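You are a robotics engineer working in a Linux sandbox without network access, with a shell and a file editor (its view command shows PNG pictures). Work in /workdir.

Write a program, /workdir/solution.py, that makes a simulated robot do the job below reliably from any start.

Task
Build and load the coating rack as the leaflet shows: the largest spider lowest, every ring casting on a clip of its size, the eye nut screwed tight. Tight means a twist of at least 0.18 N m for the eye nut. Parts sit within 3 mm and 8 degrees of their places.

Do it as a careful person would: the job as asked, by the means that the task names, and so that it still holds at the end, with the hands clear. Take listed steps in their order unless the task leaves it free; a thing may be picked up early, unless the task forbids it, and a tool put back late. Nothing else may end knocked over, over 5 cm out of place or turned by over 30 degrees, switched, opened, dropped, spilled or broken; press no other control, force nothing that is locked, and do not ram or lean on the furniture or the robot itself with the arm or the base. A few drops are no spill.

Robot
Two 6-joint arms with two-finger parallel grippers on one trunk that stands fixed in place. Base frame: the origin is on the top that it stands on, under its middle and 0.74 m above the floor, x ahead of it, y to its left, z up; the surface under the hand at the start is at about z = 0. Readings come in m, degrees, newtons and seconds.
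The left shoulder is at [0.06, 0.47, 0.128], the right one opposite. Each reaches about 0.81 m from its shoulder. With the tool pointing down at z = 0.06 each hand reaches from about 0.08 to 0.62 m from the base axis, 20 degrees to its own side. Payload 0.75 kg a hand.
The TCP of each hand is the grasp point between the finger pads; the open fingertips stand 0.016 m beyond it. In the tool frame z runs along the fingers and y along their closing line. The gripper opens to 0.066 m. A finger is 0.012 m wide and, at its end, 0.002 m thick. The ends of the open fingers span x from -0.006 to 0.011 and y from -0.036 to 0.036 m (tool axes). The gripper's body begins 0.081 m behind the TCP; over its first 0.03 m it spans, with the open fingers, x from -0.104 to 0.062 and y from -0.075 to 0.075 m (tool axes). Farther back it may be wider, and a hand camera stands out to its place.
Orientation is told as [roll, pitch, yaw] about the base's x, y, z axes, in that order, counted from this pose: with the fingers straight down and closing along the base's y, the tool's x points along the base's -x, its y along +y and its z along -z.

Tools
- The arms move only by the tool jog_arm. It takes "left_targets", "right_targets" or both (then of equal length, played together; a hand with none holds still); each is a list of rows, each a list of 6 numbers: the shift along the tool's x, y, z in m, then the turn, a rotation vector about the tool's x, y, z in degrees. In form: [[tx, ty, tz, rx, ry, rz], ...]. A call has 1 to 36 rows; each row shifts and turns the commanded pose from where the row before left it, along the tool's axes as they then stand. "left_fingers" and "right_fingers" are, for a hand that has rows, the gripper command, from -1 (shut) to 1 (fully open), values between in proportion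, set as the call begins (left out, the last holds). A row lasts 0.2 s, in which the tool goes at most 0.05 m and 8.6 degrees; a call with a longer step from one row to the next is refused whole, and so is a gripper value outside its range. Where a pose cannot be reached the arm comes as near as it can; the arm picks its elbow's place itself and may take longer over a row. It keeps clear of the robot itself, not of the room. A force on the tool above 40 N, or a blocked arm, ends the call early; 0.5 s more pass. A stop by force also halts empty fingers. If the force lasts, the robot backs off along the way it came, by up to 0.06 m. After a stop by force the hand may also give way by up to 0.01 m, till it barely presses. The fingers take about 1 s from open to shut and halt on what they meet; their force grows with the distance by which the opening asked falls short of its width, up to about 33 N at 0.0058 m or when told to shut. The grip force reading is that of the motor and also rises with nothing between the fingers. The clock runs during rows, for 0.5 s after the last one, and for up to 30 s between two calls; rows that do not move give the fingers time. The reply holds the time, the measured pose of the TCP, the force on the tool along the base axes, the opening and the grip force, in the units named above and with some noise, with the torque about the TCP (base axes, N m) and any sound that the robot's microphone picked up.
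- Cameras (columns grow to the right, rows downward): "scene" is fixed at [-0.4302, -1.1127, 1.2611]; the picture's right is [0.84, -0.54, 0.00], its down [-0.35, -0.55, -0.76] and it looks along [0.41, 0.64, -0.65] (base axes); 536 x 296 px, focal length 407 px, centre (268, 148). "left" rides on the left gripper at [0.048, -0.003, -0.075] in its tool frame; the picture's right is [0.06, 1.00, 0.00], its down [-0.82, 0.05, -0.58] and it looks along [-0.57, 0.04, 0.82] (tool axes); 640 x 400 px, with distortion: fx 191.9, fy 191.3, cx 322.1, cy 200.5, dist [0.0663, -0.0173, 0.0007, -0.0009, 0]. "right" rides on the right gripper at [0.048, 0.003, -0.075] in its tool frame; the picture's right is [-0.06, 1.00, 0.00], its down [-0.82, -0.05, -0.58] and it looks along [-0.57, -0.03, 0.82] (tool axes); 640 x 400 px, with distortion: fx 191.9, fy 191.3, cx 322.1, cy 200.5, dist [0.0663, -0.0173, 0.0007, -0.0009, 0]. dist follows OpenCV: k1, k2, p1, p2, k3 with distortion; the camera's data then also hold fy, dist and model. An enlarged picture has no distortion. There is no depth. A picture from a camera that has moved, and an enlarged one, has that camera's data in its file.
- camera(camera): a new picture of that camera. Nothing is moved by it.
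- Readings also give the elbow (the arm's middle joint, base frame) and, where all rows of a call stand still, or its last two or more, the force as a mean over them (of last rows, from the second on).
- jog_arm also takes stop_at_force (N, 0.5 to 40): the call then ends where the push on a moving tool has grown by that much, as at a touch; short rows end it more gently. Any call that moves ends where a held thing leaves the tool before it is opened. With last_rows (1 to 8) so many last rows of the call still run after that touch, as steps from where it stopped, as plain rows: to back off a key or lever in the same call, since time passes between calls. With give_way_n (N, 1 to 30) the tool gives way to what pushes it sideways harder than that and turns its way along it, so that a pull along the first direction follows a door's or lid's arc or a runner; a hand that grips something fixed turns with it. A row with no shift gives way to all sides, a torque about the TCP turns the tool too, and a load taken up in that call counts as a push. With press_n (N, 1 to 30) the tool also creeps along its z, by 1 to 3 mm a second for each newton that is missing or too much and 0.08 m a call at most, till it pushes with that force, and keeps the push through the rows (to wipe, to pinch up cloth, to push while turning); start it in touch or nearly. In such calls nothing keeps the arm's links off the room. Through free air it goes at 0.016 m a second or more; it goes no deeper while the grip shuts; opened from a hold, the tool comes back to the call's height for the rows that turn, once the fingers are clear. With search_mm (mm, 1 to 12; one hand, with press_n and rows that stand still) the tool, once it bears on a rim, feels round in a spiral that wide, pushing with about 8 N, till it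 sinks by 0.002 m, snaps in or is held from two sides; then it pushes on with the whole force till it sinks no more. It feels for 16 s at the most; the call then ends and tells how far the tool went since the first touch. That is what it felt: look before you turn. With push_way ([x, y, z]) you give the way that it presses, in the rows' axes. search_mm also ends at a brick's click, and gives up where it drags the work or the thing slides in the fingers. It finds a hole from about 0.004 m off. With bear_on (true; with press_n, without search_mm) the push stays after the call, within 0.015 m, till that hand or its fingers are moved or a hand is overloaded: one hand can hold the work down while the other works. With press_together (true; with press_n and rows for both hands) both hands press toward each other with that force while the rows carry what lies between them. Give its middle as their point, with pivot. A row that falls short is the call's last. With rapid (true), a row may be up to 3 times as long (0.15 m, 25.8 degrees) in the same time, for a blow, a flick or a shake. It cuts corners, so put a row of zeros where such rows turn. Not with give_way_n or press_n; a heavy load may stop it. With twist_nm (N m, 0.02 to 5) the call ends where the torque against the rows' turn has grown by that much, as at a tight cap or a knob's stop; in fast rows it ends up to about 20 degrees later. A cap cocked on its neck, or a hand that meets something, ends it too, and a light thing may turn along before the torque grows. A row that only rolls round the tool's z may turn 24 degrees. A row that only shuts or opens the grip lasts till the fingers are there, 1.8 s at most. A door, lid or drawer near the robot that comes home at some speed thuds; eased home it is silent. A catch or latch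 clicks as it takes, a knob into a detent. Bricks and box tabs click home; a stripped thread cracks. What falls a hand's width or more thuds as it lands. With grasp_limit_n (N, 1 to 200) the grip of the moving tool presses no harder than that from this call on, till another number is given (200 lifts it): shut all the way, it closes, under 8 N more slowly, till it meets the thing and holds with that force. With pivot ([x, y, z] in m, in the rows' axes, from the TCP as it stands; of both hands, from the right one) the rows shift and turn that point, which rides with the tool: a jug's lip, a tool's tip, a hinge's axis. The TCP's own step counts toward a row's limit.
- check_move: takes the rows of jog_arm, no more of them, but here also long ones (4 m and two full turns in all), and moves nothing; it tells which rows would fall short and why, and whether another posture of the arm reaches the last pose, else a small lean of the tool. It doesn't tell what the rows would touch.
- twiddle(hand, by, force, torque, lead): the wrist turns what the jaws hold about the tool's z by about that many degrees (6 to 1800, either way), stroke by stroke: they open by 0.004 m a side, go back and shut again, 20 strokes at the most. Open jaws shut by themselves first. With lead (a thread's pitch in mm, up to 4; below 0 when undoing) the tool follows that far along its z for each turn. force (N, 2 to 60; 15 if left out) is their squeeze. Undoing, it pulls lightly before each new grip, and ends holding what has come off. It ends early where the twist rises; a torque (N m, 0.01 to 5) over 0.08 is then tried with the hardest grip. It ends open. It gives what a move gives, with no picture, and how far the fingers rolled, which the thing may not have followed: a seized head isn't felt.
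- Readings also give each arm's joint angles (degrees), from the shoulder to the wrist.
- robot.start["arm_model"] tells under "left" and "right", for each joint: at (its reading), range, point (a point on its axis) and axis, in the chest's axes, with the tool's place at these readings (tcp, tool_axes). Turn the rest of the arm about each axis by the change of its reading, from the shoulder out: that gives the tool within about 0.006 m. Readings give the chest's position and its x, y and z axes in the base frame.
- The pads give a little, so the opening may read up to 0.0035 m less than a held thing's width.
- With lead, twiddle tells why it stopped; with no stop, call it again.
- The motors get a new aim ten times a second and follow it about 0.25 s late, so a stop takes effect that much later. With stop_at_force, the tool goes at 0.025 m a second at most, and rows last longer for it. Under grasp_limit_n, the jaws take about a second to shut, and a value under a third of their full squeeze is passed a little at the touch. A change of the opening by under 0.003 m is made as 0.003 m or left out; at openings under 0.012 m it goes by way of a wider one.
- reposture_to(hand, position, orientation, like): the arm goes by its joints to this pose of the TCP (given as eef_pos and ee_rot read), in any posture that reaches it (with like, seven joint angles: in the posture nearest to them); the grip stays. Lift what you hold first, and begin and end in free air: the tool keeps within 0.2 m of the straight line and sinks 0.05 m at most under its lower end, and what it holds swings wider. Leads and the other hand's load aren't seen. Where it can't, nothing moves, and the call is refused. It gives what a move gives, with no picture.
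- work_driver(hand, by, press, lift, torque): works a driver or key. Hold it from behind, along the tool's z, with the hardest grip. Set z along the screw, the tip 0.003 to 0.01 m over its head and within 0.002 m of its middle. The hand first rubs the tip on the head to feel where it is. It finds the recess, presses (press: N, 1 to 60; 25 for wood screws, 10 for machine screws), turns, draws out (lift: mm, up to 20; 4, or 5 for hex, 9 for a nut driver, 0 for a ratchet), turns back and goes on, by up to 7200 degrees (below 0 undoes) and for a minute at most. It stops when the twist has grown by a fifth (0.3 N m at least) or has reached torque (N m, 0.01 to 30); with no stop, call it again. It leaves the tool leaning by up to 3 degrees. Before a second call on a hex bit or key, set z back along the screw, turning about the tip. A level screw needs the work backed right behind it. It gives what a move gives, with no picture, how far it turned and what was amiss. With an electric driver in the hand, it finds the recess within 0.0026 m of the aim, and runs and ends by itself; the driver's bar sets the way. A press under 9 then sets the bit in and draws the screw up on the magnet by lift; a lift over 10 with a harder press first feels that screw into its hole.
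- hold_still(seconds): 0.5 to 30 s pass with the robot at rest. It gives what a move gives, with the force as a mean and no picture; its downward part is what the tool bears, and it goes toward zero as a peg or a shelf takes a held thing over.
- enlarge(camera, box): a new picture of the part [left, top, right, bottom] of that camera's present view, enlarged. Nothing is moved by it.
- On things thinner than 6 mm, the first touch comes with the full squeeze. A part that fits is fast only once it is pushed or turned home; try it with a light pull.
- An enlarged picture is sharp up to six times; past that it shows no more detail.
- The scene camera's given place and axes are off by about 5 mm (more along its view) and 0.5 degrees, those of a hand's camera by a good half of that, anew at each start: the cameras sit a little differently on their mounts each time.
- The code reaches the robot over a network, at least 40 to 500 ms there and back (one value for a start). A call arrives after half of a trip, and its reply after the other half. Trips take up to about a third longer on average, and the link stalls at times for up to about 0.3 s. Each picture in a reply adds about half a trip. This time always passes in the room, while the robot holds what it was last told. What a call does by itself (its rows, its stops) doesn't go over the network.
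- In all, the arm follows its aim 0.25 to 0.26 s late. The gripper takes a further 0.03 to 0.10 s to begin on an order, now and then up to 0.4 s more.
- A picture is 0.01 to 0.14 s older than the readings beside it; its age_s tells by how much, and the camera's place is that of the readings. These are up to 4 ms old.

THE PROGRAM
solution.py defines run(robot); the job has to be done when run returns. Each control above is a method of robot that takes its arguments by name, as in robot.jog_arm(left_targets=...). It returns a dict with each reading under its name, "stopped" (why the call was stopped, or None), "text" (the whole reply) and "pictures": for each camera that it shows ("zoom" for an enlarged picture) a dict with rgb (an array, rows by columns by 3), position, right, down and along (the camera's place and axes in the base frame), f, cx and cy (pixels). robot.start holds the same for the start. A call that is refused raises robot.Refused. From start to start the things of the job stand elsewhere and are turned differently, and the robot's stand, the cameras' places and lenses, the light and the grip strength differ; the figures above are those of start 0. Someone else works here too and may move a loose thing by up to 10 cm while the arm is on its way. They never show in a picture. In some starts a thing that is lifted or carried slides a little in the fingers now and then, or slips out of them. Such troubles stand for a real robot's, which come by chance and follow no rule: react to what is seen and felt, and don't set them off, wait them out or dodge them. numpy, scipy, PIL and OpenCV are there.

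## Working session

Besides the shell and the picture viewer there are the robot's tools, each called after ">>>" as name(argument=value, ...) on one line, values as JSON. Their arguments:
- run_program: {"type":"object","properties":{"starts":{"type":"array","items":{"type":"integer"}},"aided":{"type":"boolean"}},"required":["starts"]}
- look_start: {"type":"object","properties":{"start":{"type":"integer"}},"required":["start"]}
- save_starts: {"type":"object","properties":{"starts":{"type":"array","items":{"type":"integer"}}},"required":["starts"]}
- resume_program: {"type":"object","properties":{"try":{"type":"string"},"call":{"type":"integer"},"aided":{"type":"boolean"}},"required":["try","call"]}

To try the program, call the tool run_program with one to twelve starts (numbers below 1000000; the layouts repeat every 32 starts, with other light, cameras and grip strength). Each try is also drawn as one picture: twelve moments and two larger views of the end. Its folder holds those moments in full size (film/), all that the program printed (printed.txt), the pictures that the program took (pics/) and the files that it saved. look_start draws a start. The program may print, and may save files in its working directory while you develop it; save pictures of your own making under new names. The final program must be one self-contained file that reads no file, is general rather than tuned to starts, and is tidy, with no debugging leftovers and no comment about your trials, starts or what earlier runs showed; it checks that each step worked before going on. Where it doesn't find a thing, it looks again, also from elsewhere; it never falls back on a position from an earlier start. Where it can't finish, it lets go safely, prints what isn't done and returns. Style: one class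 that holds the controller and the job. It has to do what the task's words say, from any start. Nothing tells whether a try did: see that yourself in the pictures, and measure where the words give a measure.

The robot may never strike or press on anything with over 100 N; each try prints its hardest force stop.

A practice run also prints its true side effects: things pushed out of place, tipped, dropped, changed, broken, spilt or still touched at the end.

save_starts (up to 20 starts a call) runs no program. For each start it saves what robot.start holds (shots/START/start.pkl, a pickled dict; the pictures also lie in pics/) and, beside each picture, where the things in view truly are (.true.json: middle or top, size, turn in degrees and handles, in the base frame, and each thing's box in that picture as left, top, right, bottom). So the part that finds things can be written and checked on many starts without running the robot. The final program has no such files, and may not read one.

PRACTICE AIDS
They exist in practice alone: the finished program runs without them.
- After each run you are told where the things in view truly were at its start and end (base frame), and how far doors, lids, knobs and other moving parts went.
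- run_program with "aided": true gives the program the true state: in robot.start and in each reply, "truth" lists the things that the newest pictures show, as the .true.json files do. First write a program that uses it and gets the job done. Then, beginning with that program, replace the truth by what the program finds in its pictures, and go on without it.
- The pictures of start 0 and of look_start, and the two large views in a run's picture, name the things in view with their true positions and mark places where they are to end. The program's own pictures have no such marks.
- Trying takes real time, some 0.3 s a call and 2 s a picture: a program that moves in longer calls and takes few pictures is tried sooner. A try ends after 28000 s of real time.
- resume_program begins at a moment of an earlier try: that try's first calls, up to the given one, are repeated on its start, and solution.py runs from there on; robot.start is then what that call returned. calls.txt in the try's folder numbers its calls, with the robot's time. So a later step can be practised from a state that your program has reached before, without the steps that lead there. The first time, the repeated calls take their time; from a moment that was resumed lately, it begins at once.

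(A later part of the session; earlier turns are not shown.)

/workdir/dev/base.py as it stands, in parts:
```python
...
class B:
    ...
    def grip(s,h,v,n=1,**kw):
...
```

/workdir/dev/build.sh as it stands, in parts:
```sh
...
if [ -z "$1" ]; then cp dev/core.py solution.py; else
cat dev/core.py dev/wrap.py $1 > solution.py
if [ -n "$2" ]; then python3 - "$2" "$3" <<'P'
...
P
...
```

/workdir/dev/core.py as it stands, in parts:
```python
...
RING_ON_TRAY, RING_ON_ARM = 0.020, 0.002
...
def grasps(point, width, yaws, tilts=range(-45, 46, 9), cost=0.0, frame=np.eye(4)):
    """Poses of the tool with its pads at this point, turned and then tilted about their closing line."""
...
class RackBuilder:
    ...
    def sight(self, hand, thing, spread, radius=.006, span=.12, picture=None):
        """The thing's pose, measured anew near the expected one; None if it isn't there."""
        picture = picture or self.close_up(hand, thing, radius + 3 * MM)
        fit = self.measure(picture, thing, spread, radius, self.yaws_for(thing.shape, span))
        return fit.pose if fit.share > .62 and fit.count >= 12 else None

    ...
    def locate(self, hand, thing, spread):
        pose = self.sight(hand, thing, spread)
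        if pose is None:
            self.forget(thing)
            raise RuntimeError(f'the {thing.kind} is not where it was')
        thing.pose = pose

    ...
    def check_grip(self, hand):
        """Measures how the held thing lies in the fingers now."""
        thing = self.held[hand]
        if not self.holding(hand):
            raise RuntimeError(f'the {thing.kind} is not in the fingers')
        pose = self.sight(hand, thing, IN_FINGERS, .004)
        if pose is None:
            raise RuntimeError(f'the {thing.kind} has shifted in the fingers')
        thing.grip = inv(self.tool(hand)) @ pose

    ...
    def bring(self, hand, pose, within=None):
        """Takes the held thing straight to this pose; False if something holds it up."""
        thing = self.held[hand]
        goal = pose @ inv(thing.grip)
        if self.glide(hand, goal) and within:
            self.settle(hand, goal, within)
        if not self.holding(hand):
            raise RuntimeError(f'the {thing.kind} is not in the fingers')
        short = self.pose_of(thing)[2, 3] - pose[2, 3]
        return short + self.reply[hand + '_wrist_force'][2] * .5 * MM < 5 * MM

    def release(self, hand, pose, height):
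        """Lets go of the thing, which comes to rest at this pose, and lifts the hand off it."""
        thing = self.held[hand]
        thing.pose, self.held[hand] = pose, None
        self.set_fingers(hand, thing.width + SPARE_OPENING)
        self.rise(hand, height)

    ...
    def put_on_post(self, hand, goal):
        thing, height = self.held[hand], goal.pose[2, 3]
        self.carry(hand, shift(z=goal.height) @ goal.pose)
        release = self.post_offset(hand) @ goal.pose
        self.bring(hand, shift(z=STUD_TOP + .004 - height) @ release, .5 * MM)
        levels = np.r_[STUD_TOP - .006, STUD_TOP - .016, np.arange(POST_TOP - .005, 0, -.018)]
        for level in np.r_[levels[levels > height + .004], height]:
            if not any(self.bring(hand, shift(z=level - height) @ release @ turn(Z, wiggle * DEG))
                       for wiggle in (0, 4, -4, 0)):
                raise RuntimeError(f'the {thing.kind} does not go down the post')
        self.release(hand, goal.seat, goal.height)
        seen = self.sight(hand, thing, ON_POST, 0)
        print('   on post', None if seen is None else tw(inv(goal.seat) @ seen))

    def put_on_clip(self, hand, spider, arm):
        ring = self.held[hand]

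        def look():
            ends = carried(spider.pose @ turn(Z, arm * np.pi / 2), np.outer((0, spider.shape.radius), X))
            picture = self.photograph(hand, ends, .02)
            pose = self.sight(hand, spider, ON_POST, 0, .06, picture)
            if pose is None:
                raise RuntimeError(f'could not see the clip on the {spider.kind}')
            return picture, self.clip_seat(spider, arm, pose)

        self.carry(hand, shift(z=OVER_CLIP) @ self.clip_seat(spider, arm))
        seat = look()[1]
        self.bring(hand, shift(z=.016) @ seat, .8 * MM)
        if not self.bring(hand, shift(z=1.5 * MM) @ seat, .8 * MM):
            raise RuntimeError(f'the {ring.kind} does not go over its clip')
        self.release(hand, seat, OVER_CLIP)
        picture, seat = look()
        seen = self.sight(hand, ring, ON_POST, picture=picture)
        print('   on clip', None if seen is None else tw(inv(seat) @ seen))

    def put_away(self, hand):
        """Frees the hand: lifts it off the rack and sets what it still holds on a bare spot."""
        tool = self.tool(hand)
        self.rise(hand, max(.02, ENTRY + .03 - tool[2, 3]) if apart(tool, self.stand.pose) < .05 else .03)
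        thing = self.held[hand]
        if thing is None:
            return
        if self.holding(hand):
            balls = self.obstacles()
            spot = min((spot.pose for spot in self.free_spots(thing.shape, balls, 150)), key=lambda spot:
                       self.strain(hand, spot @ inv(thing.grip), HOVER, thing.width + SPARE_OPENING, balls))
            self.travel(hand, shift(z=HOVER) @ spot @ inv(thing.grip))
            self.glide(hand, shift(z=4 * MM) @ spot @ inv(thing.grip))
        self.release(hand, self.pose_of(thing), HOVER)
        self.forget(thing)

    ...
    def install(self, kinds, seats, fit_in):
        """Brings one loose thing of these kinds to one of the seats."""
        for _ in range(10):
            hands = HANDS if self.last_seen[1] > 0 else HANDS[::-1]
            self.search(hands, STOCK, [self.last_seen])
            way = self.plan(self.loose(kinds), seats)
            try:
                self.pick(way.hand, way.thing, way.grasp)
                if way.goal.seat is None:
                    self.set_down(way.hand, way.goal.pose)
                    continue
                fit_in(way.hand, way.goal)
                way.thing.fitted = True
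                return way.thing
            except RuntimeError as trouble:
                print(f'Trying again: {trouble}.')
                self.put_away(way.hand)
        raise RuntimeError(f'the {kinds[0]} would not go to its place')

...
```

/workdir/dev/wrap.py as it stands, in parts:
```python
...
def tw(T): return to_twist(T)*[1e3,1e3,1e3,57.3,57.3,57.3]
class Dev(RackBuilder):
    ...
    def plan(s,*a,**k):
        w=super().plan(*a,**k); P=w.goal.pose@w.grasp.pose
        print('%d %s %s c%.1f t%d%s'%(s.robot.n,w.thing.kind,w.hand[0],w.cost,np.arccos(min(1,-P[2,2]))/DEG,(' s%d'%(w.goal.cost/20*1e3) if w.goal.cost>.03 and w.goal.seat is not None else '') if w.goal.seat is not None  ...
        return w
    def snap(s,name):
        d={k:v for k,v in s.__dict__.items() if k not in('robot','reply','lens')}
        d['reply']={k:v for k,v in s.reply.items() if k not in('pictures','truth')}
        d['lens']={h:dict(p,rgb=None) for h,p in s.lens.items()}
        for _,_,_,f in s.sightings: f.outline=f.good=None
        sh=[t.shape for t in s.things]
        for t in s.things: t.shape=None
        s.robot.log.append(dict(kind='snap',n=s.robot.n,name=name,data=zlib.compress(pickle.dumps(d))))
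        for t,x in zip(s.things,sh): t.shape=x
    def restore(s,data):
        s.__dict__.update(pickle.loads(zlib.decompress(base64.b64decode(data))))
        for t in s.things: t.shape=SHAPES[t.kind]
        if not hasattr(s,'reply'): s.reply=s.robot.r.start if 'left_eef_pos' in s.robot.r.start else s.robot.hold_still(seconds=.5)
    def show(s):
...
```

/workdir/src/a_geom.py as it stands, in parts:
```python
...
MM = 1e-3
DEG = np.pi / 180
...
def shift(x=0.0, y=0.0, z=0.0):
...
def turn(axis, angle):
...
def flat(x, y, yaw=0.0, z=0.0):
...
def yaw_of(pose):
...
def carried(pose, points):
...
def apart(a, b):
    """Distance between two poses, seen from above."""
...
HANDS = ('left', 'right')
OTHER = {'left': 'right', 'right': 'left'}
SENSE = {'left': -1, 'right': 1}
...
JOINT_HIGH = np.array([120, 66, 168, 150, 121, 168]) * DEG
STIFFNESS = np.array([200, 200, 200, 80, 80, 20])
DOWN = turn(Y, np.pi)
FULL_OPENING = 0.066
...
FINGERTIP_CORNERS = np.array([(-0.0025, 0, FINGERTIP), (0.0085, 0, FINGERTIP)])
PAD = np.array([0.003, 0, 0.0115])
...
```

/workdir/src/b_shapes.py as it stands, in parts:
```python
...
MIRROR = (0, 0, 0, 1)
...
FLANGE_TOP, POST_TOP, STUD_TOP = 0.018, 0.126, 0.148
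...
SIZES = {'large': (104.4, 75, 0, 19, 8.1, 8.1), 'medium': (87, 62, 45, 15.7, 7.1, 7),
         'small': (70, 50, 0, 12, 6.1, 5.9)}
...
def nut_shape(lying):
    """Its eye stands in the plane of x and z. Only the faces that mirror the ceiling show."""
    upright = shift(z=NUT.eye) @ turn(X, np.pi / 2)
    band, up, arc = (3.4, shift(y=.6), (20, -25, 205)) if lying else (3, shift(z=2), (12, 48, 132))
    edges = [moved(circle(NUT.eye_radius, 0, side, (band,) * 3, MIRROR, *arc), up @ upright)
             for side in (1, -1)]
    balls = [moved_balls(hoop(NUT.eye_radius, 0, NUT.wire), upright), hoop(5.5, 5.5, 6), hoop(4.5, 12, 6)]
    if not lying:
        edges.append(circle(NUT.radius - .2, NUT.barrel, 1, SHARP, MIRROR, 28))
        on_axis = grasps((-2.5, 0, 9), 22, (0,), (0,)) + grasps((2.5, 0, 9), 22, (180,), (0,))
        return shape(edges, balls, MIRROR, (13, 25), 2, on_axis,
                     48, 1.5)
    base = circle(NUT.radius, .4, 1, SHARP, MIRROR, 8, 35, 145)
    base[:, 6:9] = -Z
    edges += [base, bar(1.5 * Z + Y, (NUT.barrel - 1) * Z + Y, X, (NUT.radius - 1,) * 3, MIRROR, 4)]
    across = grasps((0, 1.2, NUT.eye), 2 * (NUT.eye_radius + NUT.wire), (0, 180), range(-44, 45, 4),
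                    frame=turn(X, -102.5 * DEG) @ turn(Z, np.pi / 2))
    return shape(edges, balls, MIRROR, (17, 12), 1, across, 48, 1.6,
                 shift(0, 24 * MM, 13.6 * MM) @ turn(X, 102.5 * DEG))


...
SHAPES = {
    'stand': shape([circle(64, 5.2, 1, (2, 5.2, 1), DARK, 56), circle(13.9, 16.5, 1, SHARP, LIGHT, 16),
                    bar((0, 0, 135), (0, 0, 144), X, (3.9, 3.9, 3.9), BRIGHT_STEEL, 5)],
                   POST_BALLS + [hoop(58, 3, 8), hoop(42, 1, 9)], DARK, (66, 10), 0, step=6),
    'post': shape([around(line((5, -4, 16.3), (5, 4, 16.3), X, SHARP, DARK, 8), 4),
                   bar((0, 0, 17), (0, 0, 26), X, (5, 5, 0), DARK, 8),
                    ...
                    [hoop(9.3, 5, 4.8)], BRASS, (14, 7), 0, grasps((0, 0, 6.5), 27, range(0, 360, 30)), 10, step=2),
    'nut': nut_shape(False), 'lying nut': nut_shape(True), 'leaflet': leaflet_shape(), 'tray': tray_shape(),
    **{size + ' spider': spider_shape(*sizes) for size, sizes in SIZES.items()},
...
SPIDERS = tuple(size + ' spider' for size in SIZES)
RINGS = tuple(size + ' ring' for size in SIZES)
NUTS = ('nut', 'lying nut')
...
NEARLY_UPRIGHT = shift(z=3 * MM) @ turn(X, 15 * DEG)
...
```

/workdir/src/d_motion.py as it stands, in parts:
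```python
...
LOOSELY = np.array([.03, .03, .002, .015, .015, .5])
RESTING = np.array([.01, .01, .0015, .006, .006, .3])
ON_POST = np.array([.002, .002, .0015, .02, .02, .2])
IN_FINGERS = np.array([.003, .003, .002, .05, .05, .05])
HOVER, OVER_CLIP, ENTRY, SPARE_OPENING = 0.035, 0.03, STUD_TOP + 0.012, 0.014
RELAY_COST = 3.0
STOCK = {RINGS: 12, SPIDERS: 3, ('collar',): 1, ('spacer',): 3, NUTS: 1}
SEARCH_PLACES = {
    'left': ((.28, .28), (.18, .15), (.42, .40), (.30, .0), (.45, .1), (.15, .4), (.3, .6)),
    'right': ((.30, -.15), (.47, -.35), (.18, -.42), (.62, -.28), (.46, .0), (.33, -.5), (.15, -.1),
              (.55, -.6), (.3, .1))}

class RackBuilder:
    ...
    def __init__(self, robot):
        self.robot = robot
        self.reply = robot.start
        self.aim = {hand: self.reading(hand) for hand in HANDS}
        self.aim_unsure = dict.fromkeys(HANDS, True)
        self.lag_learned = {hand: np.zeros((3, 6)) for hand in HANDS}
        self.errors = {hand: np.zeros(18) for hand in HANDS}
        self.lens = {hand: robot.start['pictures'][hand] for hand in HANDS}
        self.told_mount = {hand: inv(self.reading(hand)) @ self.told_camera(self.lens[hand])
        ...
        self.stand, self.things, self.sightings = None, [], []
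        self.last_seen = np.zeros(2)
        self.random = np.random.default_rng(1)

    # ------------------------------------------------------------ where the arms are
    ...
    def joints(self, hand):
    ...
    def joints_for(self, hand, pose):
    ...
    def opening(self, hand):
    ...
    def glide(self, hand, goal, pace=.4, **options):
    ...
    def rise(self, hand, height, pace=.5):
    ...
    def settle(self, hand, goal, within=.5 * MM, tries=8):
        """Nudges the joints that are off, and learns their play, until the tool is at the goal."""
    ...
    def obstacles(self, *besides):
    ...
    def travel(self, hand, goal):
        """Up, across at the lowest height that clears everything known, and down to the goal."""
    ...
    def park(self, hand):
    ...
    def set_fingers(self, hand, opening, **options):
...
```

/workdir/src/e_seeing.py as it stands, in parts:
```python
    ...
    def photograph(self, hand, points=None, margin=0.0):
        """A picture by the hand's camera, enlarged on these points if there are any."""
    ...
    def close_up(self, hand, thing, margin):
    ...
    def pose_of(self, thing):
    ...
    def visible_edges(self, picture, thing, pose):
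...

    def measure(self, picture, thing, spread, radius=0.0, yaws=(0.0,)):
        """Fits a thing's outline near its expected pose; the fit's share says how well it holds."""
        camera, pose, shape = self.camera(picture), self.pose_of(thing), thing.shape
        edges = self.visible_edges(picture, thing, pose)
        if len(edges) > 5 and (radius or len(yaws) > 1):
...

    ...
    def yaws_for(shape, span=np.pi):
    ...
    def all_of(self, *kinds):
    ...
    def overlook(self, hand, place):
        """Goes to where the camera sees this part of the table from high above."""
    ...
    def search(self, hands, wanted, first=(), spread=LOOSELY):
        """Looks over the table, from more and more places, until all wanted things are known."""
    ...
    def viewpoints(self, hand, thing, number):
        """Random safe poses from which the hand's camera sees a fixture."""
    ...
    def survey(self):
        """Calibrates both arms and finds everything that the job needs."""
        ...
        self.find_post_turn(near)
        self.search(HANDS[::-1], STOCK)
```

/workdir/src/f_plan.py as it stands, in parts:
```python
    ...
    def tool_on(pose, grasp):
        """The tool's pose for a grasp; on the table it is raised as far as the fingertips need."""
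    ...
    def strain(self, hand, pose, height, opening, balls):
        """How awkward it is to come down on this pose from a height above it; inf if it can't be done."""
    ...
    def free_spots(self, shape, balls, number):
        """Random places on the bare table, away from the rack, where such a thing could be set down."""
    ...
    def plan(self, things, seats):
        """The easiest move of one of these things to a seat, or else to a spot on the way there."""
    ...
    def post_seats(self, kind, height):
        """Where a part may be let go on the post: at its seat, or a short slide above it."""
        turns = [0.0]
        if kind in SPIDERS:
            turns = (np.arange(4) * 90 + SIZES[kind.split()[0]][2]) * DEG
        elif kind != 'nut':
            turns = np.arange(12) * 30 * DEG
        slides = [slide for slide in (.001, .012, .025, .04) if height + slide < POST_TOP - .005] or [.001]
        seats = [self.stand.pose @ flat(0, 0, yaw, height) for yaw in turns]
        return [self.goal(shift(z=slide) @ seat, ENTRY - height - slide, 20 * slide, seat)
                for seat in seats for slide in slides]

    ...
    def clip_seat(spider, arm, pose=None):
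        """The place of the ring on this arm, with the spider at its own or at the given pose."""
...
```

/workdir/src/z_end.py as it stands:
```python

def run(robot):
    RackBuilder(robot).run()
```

View /workdir/view/b.png

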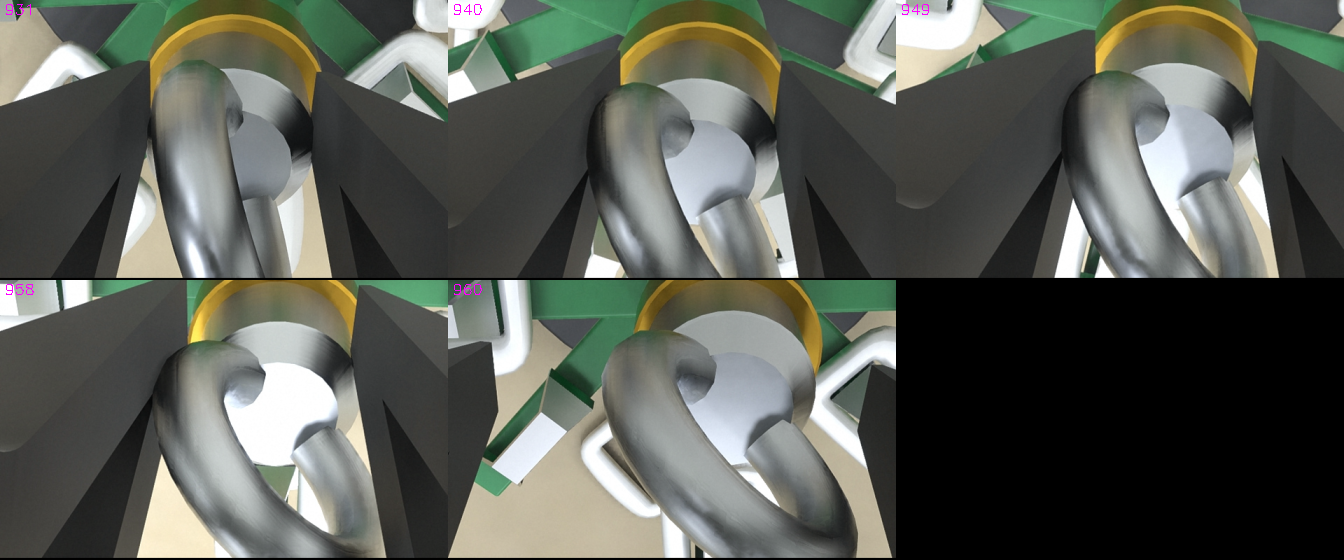

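```bash
cd /workdir && python3 - <<'E'
import re
def sub(path, old, new, count=1):
    s=open(path).read(); assert old in s, (path, old); open(path,'w').write(s.replace(old,new,count))
sub('src/a_geom.py',"STIFFNESS = np.array([200, 200, 200, 80, 80, 20])\n","")
sub('src/b_shapes.py',"""        return shape(edges, balls, MIRROR, (13, 25), 2, on_axis,
                     48, 1.5)""","""        return shape(edges, balls, MIRROR, (13, 25), 2, on_axis, 48, 1.5)""")
sub('src/d_motion.py',"""RELAY_COST = 3.0
STOCK = {RINGS: 12,""","""RELAY_COST = 3.0
SPIDER_PLAY = 2 * DEG
# The nut: how high its base stands when it meets the thread, the thread's pitch, the wrist's
# angle at the end of a stroke, and the twist (N m) to reach, with a margin over the 0.18 asked.
THREAD_START, PITCH, STROKE_END, TIGHT = STUD_TOP - 0.0075, 1.25 * MM, 100 * DEG, 0.25
STOCK = {('tray',): 1, RINGS: 12,""")
sub('src/d_motion.py',"""        self.last_seen = np.zeros(2)
""","""        self.last_seen = np.zeros(2)
        self.nut_tight = False
""")
sub('src/e_seeing.py','''    def measure(self, picture, thing, spread, radius=0.0, yaws=(0.0,)):
        """Fits a thing's outline near its expected pose; the fit's share says how well it holds."""
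        camera, pose, shape = self.camera(picture), self.pose_of(thing), thing.shape
''','''    def measure(self, picture, thing, spread, radius=0.0, yaws=(0.0,), pose=None):
        """Fits a thing's outline near its expected pose; the fit's share says how well it holds."""
        camera, shape = self.camera(picture), thing.shape
        pose = self.pose_of(thing) if pose is None else pose
''')
sub('src/e_seeing.py',"""        self.search(HANDS::-1], STOCK)""".replace('HANDS::','HANDS[::'),"""        self.search(HANDS[::-1], STOCK)""")
sub('src/f_plan.py','''        turns = [0.0]
        if kind in SPIDERS:
            turns = (np.arange(4) * 90 + SIZES[kind.split()[0]][2]) * DEG
        elif kind != 'nut':
            turns = np.arange(12) * 30 * DEG
''','''        turns = np.arange(12) * 30 * DEG
        if kind in SPIDERS:
            turns = (np.arange(4) * 90 + SIZES[kind.split()[0]][2]) * DEG
''')
E
cat > src/g_hands.py <<'E'

    # ------------------------------------------------------------ keeping track of things

    def sight(self, hand, thing, spread, radius=.006, span=.12, picture=None):
        """The thing's pose, measured anew near the expected one; None if it isn't there."""
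        picture = picture or self.close_up(hand, thing, radius + 3 * MM)
        fit = self.measure(picture, thing, spread, radius, self.yaws_for(thing.shape, span))
        return fit.pose if fit.share > .62 and fit.count >= 12 else None

    def sight_among(self, hand, thing, poses):
        """The thing's pose, near whichever of these poses the picture bears out best; or None."""
        picture = self.photograph(hand, np.vstack([carried(pose, thing.shape.edges[:, :3]) for pose in poses]), .005)
        fits = [self.measure(picture, thing, 2 * IN_FINGERS, .003, pose=pose) for pose in poses]
        best = max(fits, key=lambda fit: fit.share * min(1, fit.count / len(thing.shape.edges) / .4))
        return best.pose if best.share > .72 and best.count >= 12 else None

    def best_views(self, hand, thing):
        """Poses from which the hand's camera sees much of a thing on the rack from nearby."""
        def worth(pose):
            view = dict(self.lens[hand], hand=hand, q=self.joints_for(hand, pose), opening=self.opening(hand))
            share = len(self.visible_edges(view, thing, thing.pose)) / len(thing.shape.edges)
            return share - 2 * norm(self.camera(view)[:3, 3] - thing.pose[:3, 3])

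        return sorted(self.viewpoints(hand, thing, 60), key=worth, reverse=True)[:3]

    def sight_from_elsewhere(self, hand, thing):
        for pose in self.best_views(hand, thing):
            self.travel(hand, pose)
            seen = self.sight(hand, thing, ON_POST, .003)
            if seen is not None:
                return seen
        return None

    def forget(self, thing):
        """Has the thing looked for anew; with a ring, also the tray and the other loose rings."""
        lost = [thing] + (self.loose(RINGS + ('tray',)) if thing.kind in RINGS else [])
        self.things = [other for other in self.things if not any(other is one for one in lost)]
        self.last_seen = thing.pose[:2, 3]

    def locate(self, hand, thing, spread):
        pose = self.sight(hand, thing, spread)
        if pose is None:
            self.forget(thing)
            raise RuntimeError(f'the {thing.kind} is not where it was')
        thing.pose = pose

    def rack_mark(self):
        """What shows the rack's place best from above: its top spider, or else its stand."""
        spiders = [thing for thing in self.all_of(*SPIDERS) if thing.fitted]
        return max(spiders, key=lambda spider: spider.pose[2, 3], default=self.stand)

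    def move_rack(self, mark, seen):
        """Shifts the whole rack to where its mark is seen. Returns that move."""
        place = carried(seen, (STUD_TOP if mark is self.stand else .01) * Z)
        yaw = yaw_of(seen @ inv(mark.pose)) * (mark is not self.stand)
        yaw -= np.clip(yaw, -SPIDER_PLAY, SPIDER_PLAY)
        move = flat(*place[:2], yaw) @ shift(*-self.stand.pose[:2, 3])
        for thing in self.things:
            if thing.fitted or thing is self.stand:
                thing.pose = move @ thing.pose
        return move

    def track_rack(self, hand):
        """Measures the rack as this hand sees it now. Returns how far it lies from where it was."""
        mark = self.rack_mark()
        seen = self.sight(hand, mark, ON_POST, .004)
        if seen is None:
            self.find_rack(hand)
        return self.move_rack(mark, seen)

    def find_rack(self, hand):
        """Finds the rack from high above. The step under way has to be begun anew."""
        self.rise(hand, .04)
        for side in (0, .1, -.1):
            self.overlook(hand, self.stand.pose[:2, 3] + (0, side))
            mark = self.rack_mark()
            seen = self.sight(hand, mark, LOOSELY, .12, np.pi)
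            if seen is not None:
                self.move_rack(mark, seen)
                break
        raise RuntimeError('the rack is not where it was')

    def confirm(self, hand, thing, seen, otherwise):
        """Makes sure that a thing which was let go sits on its seat. If not, it counts as loose
        again, at whichever of the other poses it is seen."""
        seat = thing.pose
        seen = self.sight_among(hand, thing, otherwise) if seen is None else seen
        seen = self.sight_from_elsewhere(hand, thing) if seen is None else seen
        if seen is None:
            self.forget(thing)
            raise RuntimeError(f'the {thing.kind} is not in its place')
        if not self.sits_at(seen, seat):
            thing.pose = seen
            raise RuntimeError(f'the {thing.kind} does not sit right')

    @staticmethod
    def sits_at(seen, seat):
        """Whether a measured pose is the seat's, as far as the camera can tell."""
        off = inv(seat) @ seen
        return norm(off[:2, 3]) < 4 * MM and abs(off[2, 3]) < 5 * MM and off[2, 2] > np.cos(10 * DEG)

    # ------------------------------------------------------------ picking and placing

    def pick(self, hand, thing, grasp):
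        self.park(OTHER[hand])
        self.set_fingers(hand, grasp.width + SPARE_OPENING)
        self.travel(hand, shift(z=HOVER) @ self.tool_on(thing.pose, grasp))
        for height in (.012, 0):
            self.locate(hand, thing, RESTING)
            goal = shift(z=height) @ self.tool_on(thing.pose, grasp)
            self.glide(hand, goal)
            self.settle(hand, goal, 1.5 * MM if height else .6 * MM)
        self.set_fingers(hand, 0)
        self.held[hand], thing.grip, thing.width = thing, inv(self.tool(hand)) @ thing.pose, grasp.width
        self.rise(hand, HOVER)
        self.check_grip(hand)

    def holding(self, hand):
        return self.held[hand] is not None and self.opening(hand) > self.held[hand].width / 2

    def check_held(self, hand):
        if not self.holding(hand):
            raise RuntimeError(f'the {self.held[hand].kind} is not in the fingers')

    def check_grip(self, hand):
        """Measures how the held thing lies in the fingers now."""
        self.check_held(hand)
        thing = self.held[hand]
        pose = self.sight(hand, thing, IN_FINGERS, .004)
        if pose is None:
            slips = [shift(*PAD + slide * Z) @ turn(Y, swing * DEG) @ shift(*-PAD)
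                     for slide in (-.003, 0, .003, .006) for swing in range(-30, 31, 10)]
            pose = self.sight_among(hand, thing, [self.tool(hand) @ slip @ thing.grip for slip in slips])
        if pose is None:
            raise RuntimeError(f'the {thing.kind} has shifted in the fingers')
        thing.grip = inv(self.tool(hand)) @ pose

    def carry(self, hand, pose):
        """Takes the held thing to a pose over the rack. The nut, a mirror, can't be measured there."""
        self.travel(hand, pose @ inv(self.held[hand].grip))
        (self.check_held if self.held[hand].kind == 'nut' else self.check_grip)(hand)

    def bring(self, hand, pose, within=None):
        """Takes the held thing straight to this pose; False if something holds it up."""
        thing = self.held[hand]
        goal = pose @ inv(thing.grip)
        if self.glide(hand, goal) and within:
            self.settle(hand, goal, within)
        self.check_held(hand)
        short = self.pose_of(thing)[2, 3] - pose[2, 3]
        return short + self.reply[hand + '_wrist_force'][2] * .5 * MM < 5 * MM

    def release(self, hand, pose, height):
        """Lets go of the thing, which comes to rest at this pose, and lifts the hand off it."""
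        thing = self.held[hand]
        thing.pose, self.held[hand] = pose, None
        self.set_fingers(hand, thing.width + SPARE_OPENING)
        self.rise(hand, height)

    def set_down(self, hand, spot):
        thing = self.held[hand]
        self.travel(hand, shift(z=HOVER) @ spot @ inv(thing.grip))
        tips = carried(spot @ inv(thing.grip), FINGERTIP_CORNERS)[:, 2].min()
        self.bring(hand, shift(z=max(.5 * MM, MM - tips)) @ spot, MM)
        if thing.kind == 'lying nut' and spot[2, 2] > .5:
            thing.kind, thing.shape, spot = 'nut', SHAPES['nut'], spot @ inv(NEARLY_UPRIGHT)
        self.release(hand, spot, HOVER)

    def lower_on_post(self, hand, goal):
        """Takes the held thing over the stud and down to the goal. Returns its seat."""
        thing, height = self.held[hand], goal.pose[2, 3]
        self.carry(hand, shift(z=goal.height) @ goal.pose)
        move = self.track_rack(hand)
        self.bring(hand, shift(z=STUD_TOP + .004 - height) @ move @ goal.pose, .5 * MM)
        levels = np.r_[STUD_TOP - .006, STUD_TOP - .016, np.arange(POST_TOP - .005, 0, -.018)]
        for level in np.r_[levels[levels > height + .004], height]:
            pose = shift(z=level - height) @ move @ goal.pose
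            if not any(self.bring(hand, pose @ turn(Z, wiggle * DEG)) for wiggle in (0, 4, -4, 0)):
                raise RuntimeError(f'the {thing.kind} does not go down the post')
        return move @ goal.seat

    def put_on_post(self, hand, goal):
        thing = self.held[hand]
        self.release(hand, self.lower_on_post(hand, goal), goal.height)
        stuck = [shift(z=height) @ thing.pose for height in np.arange(0, POST_TOP + .005 - thing.pose[2, 3], .004)]
        self.confirm(hand, thing, self.sight(hand, thing, ON_POST, 0), stuck)

    def see_clip(self, hand, spider, arm):
        """A picture of one arm of a spider, and the ring's seat on it as that shows it."""
        ends = carried(spider.pose @ turn(Z, arm * np.pi / 2), np.outer((0, spider.shape.radius), X))
        picture = self.photograph(hand, ends, .02)
        pose = self.sight(hand, spider, ON_POST, 0, .06, picture)
        if pose is None:
            self.find_rack(hand)
        return picture, self.clip_seat(spider, arm, pose)

    def put_on_clip(self, hand, spider, arm):
        ring = self.held[hand]
        self.carry(hand, shift(z=OVER_CLIP) @ self.clip_seat(spider, arm))
        seat = self.see_clip(hand, spider, arm)[1]
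        self.bring(hand, shift(z=.016) @ seat, .8 * MM)
        if not self.bring(hand, shift(z=1.5 * MM) @ seat, .8 * MM):
            raise RuntimeError(f'the {ring.kind} does not go over its clip')
        self.release(hand, seat, OVER_CLIP)
        perched = [seat @ shift(z=height) @ turn(axis, tilt * DEG) for height in (0, .005, .01, .014)
                   for axis in (X, Y) for tilt in (-30, -15, 0, 15, 30)]
        self.confirm(hand, ring, self.sight(hand, ring, ON_POST), perched)

    def put_away(self, hand):
        """Frees the hand: lifts it off the rack and sets what it still holds on a bare spot."""
        tool = self.tool(hand)
        self.rise(hand, max(.02, ENTRY + .03 - tool[2, 3]) if apart(tool, self.stand.pose) < .05 else .03)
        thing = self.held[hand]
        if thing is None:
            return
        if self.holding(hand):
            balls = self.obstacles()
            spot = min((spot.pose for spot in self.free_spots(thing.shape, balls, 150)), key=lambda spot:
                       self.strain(hand, spot @ inv(thing.grip), HOVER, thing.width + SPARE_OPENING, balls))
            self.travel(hand, shift(z=HOVER) @ spot @ inv(thing.grip))
            self.glide(hand, shift(z=4 * MM) @ spot @ inv(thing.grip))
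        self.release(hand, self.pose_of(thing), HOVER)
        self.forget(thing)
E
cat > src/h_nut.py <<'E'

    # ------------------------------------------------------------ screwing

    def wrist_angle(self, hand):
        """The last joint's angle, counted clockwise as seen from above."""
        return SENSE[hand] * self.joints(hand)[5]

    def roll(self, hand, angle):
        """Turns the gripped nut and follows its thread. Returns the twist that is then felt."""
        self.glide(hand, self.tool(hand) @ flat(0, 0, angle, PITCH * angle / (2 * np.pi)), pace=.8)
        return self.reply[hand + '_torque'][2]

    def stroke(self, hand, running):
        """One clockwise stroke, in small steps once the nut resists; True if it is tight then.
        running: the twists felt so far while it ran freely."""
        felt = [0.0] * 3
        while np.mean(felt[-3:]) < TIGHT:
            resists = max(felt[-2:]) > .3 * TIGHT
            left = (JOINT_HIGH[5] if resists else STROKE_END) - self.wrist_angle(hand)
            if left < 3 * DEG or len(felt) > 60:
                return False
            twist = self.roll(hand, 3 * DEG if resists else min(left, 20 * DEG))
            felt.append(twist - np.median(running))
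            if felt[-1] < .3 * TIGHT:
                running.append(twist)
        return True

    def screw_down(self, hand, nut):
        """Runs the nut down in half turns, gripping its barrel on either side of the eye."""
        running, turned = [0.0], 0.0
        for _ in range(18):
            begun = self.wrist_angle(hand)
            tight = self.stroke(hand, running)
            turned += self.wrist_angle(hand) - begun
            self.set_fingers(hand, .052)
            if tight:
                break
            yaw = yaw_of(self.tool(hand) @ DOWN)
            self.track_rack(hand)
            for share in (.5, 1):
                goal = flat(*self.stand.pose[:2, 3], yaw + share * np.pi, THREAD_START) @ DOWN @ shift(z=-.0205)
                self.glide(hand, goal, pace=1)
            self.settle(hand, goal, .7 * MM, 4)
            self.set_fingers(hand, 0)
        self.set_fingers(hand, .052)
        self.rise(hand, .06)
        if not tight:
            raise RuntimeError('the eye nut does not get tight')
        if turned * PITCH / (2 * np.pi) < (THREAD_START - self.stack_height()) / 2:
            raise RuntimeError('the eye nut jams before it is down')
        self.nut_tight = True
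E
cat > src/i_job.py <<'E'

    # ------------------------------------------------------------ the job

    def loose(self, kinds):
        return [thing for thing in self.all_of(*kinds) if not thing.fitted]

    def install(self, kinds, seats, fit_in):
        """Brings one loose thing of these kinds to one of the seats(). Returns it and the hand used."""
        for _ in range(10):
            hands = HANDS if self.last_seen[1] > 0 else HANDS[::-1]
            self.search(hands, STOCK, [self.last_seen])
            way = self.plan(self.loose(kinds), seats())
            try:
                self.pick(way.hand, way.thing, way.grasp)
                if way.goal.seat is None:
                    self.set_down(way.hand, way.goal.pose)
                    continue
                fit_in(way.hand, way.goal)
                way.thing.fitted = True
                return way.thing, way.hand
            except RuntimeError as trouble:
                print(f'Trying again: {trouble}.')
                self.put_away(way.hand)
        raise RuntimeError(f'the {kinds[0]} would not go to its place')

    def stack_height(self):
        return FLANGE_TOP + sum(thing.shape.height for thing in self.things
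                                if thing.fitted and thing.kind not in RINGS + NUTS)

    def stack(self, kind):
        return self.install((kind,), lambda: self.post_seats(kind, self.stack_height()), self.put_on_post)[0]

    def load(self, spider, arm):
        def seats():
            seat = self.clip_seat(spider, arm)
            return [self.goal(seat, OVER_CLIP, seat=seat)]

        self.install((spider.kind.replace('spider', 'ring'),), seats,
                     lambda hand, _: self.put_on_clip(hand, spider, arm))

    def fasten(self):
        def start_nut(hand, goal):
            seat = self.lower_on_post(hand, goal)
            self.bring(hand, shift(z=-MM) @ seat)
            self.held[hand].pose, self.held[hand] = seat, None

        nut, hand = self.install(NUTS, lambda: self.post_seats('nut', THREAD_START), start_nut)
        self.screw_down(hand, nut)

    def build(self):
        self.survey()
        for size in SIZES:
            self.stack('spacer')
            spider = self.stack(size + ' spider')
            for arm in range(4):
                self.load(spider, arm)
        self.stack('collar')
        self.fasten()

    def not_done(self):
        parts = {'spacer': 3, 'collar': 1, **dict.fromkeys(SPIDERS, 1), **dict.fromkeys(RINGS, 4)}
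        missing = {kind: number - sum(thing.fitted for thing in self.all_of(kind)) for kind, number in parts.items()}
        return ([f'{number} x {kind} not fitted' for kind, number in missing.items() if number]
                + ['eye nut not tight'] * (not self.nut_tight))

    def run(self):
        try:
            self.build()
        except (RuntimeError, self.robot.Refused) as trouble:
            print(f'Stopping: {trouble}.')
        for hand in HANDS:
            try:
                if self.held[hand]:
                    self.put_away(hand)
                self.park(hand)
            except (RuntimeError, self.robot.Refused) as trouble:
                print(f'Could not clear the {hand} hand: {trouble}.')
        left = self.not_done()
        print('Not done: ' + ', '.join(left) + '.' if left else 'The rack is built and loaded, its eye nut tight.')
E
cat src/z_end.py | cat -A | head; grep -n "self.things\[" src/*.py
```

```text
$
def run(robot):$
    RackBuilder(robot).run()$
src/e_seeing.py:311:            self.stand = self.things[0]
src/e_seeing.py:312:            self.sight_fixture(hand, self.things[-1], rough=True)
src/e_seeing.py:314:        self.search(HANDS, {RINGS: 12}, [self.things[-1].pose[:2, 3]])
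```

```bash
cd /workdir && python3 - <<'E'
def sub(path, old, new, count=1):
    s=open(path).read(); assert old in s, (path, old); open(path,'w').write(s.replace(old,new,count))
s=open('src/g_hands.py').read()
a=s.index('    def move_rack('); b=s.index('    def confirm(')
s=s[:a]+'''    def move_rack(self, mark, seen):
        """Shifts the whole rack to where its mark is seen."""
        place = carried(seen, (STUD_TOP if mark is self.stand else .01) * Z)
        yaw = yaw_of(seen @ inv(mark.pose)) * (mark is not self.stand)
        yaw -= np.clip(yaw, -SPIDER_PLAY, SPIDER_PLAY)
        move = flat(*place[:2], yaw) @ shift(*-self.stand.pose[:2, 3])
        for thing in self.things:
            if thing.fitted or thing is self.stand:
                thing.pose = move @ thing.pose

    def find_rack(self, hand):
        """Looks for the rack from high above, and brings the hand back to its place over it."""
        mark, over = self.rack_mark(), inv(self.stand.pose) @ self.tool(hand)
        for side in (0, .1, -.1):
            self.overlook(hand, self.stand.pose[:2, 3] + (0, side))
            seen = self.sight(hand, mark, LOOSELY, .12, np.pi)
            if seen is not None:
                self.move_rack(mark, self.sight_among(hand, mark, [seen], seen))
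                self.travel(hand, self.stand.pose @ over)
                return
        raise RuntimeError('could not find the rack')

    def track_rack(self, hand, points=None):
        """Measures the rack's mark, or its part round these points, as this hand sees it now."""
        mark = self.rack_mark()
        for last in (False, True):
            view = mark.shape.edges[:, :3] if points is None else points
            picture = self.photograph(hand, carried(mark.pose, view), .008 if points is None else .02)
            seen = self.sight(hand, mark, ON_POST, .003, .06, picture)
            if seen is not None:
                self.move_rack(mark, seen)
                return seen
            if not last:
                self.find_rack(hand)
        return mark.pose

'''+s[b:]
s=s.replace('''    def sight_among(self, hand, thing, poses):
        """The thing's pose, near whichever of these poses the picture bears out best; or None."""''','''    def sight_among(self, hand, thing, poses, otherwise=None):
        """The thing's pose, near whichever of these poses the picture bears out best, if any."""''')
s=s.replace("return best.pose if best.share > .72 and best.count >= 12 else None","return best.pose if best.share > .72 and best.count >= 12 else otherwise")
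s=s.replace('''        move = self.track_rack(hand)
        self.bring(hand, shift(z=STUD_TOP''','''        before = self.stand.pose
        self.track_rack(hand)
        move = self.stand.pose @ inv(before)
        self.bring(hand, shift(z=STUD_TOP''')
a=s.index('    def see_clip('); b=s.index('    def put_on_clip(')
s=s[:a]+s[b:]
s=s.replace('''        seat = self.see_clip(hand, spider, arm)[1]
''','''        ends = carried(turn(Z, arm * np.pi / 2), np.outer((0, spider.shape.radius), X))
        seat = self.clip_seat(spider, arm, self.track_rack(hand, ends))
''')
s=s.replace("def confirm(self, hand, thing, seen, otherwise):","def confirm(self, hand, thing, seen, others):").replace("self.sight_among(hand, thing, otherwise) if","self.sight_among(hand, thing, others) if")
open('src/g_hands.py','w').write(s)
s=open('src/h_nut.py').read()
a=s.index('    def screw_down(')
s=s[:a]+'''    def regrip(self, hand, nut):
        """Takes the open hand half a turn back and grips the barrel on either side of the eye."""
        yaw = yaw_of(self.tool(hand) @ DOWN)
        self.track_rack(hand)
        for share in (.5, 1):
            goal = flat(*nut.pose[:2, 3], yaw + share * np.pi, THREAD_START - 2 * MM) @ nut.shape.grasps[0].pose
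            self.glide(hand, goal, pace=1)
        self.settle(hand, goal, .7 * MM, 4)
        self.set_fingers(hand, 0)

    def screw_down(self, hand, nut):
        """Runs the gripped nut down in half turns until it is tight."""
        running, turns, tight = [0.0], 0.0, False
        for count in range(18):
            if count:
                self.regrip(hand, nut)
            begun = self.wrist_angle(hand)
            tight = self.stroke(hand, running)
            turns += (self.wrist_angle(hand) - begun) / (2 * np.pi)
            self.set_fingers(hand, CLEAR_OF_EYE)
            if tight:
                break
        self.rise(hand, .06)
        if not tight:
            raise RuntimeError('the eye nut does not get tight')
        if turns * PITCH < (THREAD_START - self.stack_height()) / 2:
            raise RuntimeError('the eye nut jams before it is down')
        self.nut_tight = True
'''
open('src/h_nut.py','w').write(s)
sub('src/d_motion.py',"RELAY_COST = 3.0","RELAY_COST, CLEAR_OF_EYE = 3.0, 0.052")
sub('src/i_job.py',"""            way = self.plan(self.loose(kinds), seats())
""","""            astray = [thing for thing in self.loose(kinds) if thing.pose[2, 3] > RING_ON_TRAY + 3 * MM]
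            way = self.plan(astray or self.loose(kinds), seats())
""")
sub('src/i_job.py',"""                    self.put_away(hand)
                self.park(hand)""","""                    self.put_away(hand)
                self.set_fingers(hand, max(self.opening(hand), CLEAR_OF_EYE))
                self.park(hand)""")
sub('dev/wrap.py',"""        if not hasattr(s,'reply')""","""        for p in s.lens.values(): p['rgb']=np.zeros((400,640,3),'u1')
        s.__dict__.setdefault('nut_tight',False); s.__dict__.setdefault('last_seen',np.zeros(2))
        if not hasattr(s,'reply')""")
sub('dev/wrap.py',"""    def snap(s,name):""","""    def note(s,what,**k): s.robot.log.append(dict(kind='note',n=s.robot.n,what=what,**k))
    def confirm(s,hand,thing,seen,others):
        s.note('confirm',thing=thing.kind,off=None if seen is None else tw(inv(thing.pose)@seen))
        if seen is None: print(' [%d unseen %s]'%(s.robot.n,thing.kind))
        super().confirm(hand,thing,seen,others)
    def check_grip(s,hand):
        t=s.held[hand]; g=t.grip; super().check_grip(hand); d=tw(t.grip@inv(g)); s.note('grip',thing=t.kind,off=d)
        if norm(d[:3])>3.5 or norm(d[3:])>9: print(' [%d grip %s]'%(s.robot.n,d))
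    def move_rack(s,mark,seen):
        a=s.stand.pose; super().move_rack(mark,seen); d=tw(inv(a)@s.stand.pose); s.note('rack',off=d)
        if norm(d[:3])>3 or abs(d[5])>3: print(' [%d rack %s]'%(s.robot.n,d))
    def find_rack(s,hand): print(' [%d find rack]'%s.robot.n); super().find_rack(hand)
    def put_away(s,hand): print(' [%d put away]'%s.robot.n); super().put_away(hand)
    def stroke(s,hand,running):
        s.tq=[]; r=super().stroke(hand,running); s.note('stroke',tq=s.tq)
        print(' |%d'%len(s.tq),end='')
        if r or max(s.tq,default=0)>.15: print(' ',' '.join('%.0f'%(x*100) for x in s.tq),'base %.2f'%np.median(running))
        return r
    def roll(s,*a): r=super().roll(*a); s.tq.append(r); return r
    def survey(s): super().survey(); s.snap('found')
    def install(s,kinds,*a):
        s.snap('%d'%sum(t.fitted for t in s.things)); return super().install(kinds,*a)
    def snap(s,name):""")
sub('dev/wrap.py',"""print('%d %s %s c%.1f t%d%s'%(s.robot.n,w.thing.kind,w.hand[0],w.cost,np.arccos(min(1,-P[2,2]))/DEG,(' s%d'%(w.goal.cost/20*1e3) if w.goal.cost>.03 and w.goal.seat is not None else '') if w.goal.seat is not None else ' ->(%d,%d)\\n'%tuple(w.goal.pose[:2,3]*1e3)),end='')""",
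"""s.note('plan',thing=w.thing.kind,hand=w.hand,cost=w.cost,tilt=np.arccos(min(1,-P[2,2]))/DEG,at=w.thing.pose,goal=w.goal)
        print('%d%s%s '%(s.robot.n,''.join(x[0] for x in w.thing.kind.split()).upper(),'' if w.goal.seat is not None else '>'),end='')""")
E
cat > dev/full.py <<'E'
def experiment(b): b.run()
E
dev/build.sh dev/full.py && python3 -m pyflakes dev/core.py
```

```text
python3.13: No module named pyflakes
```

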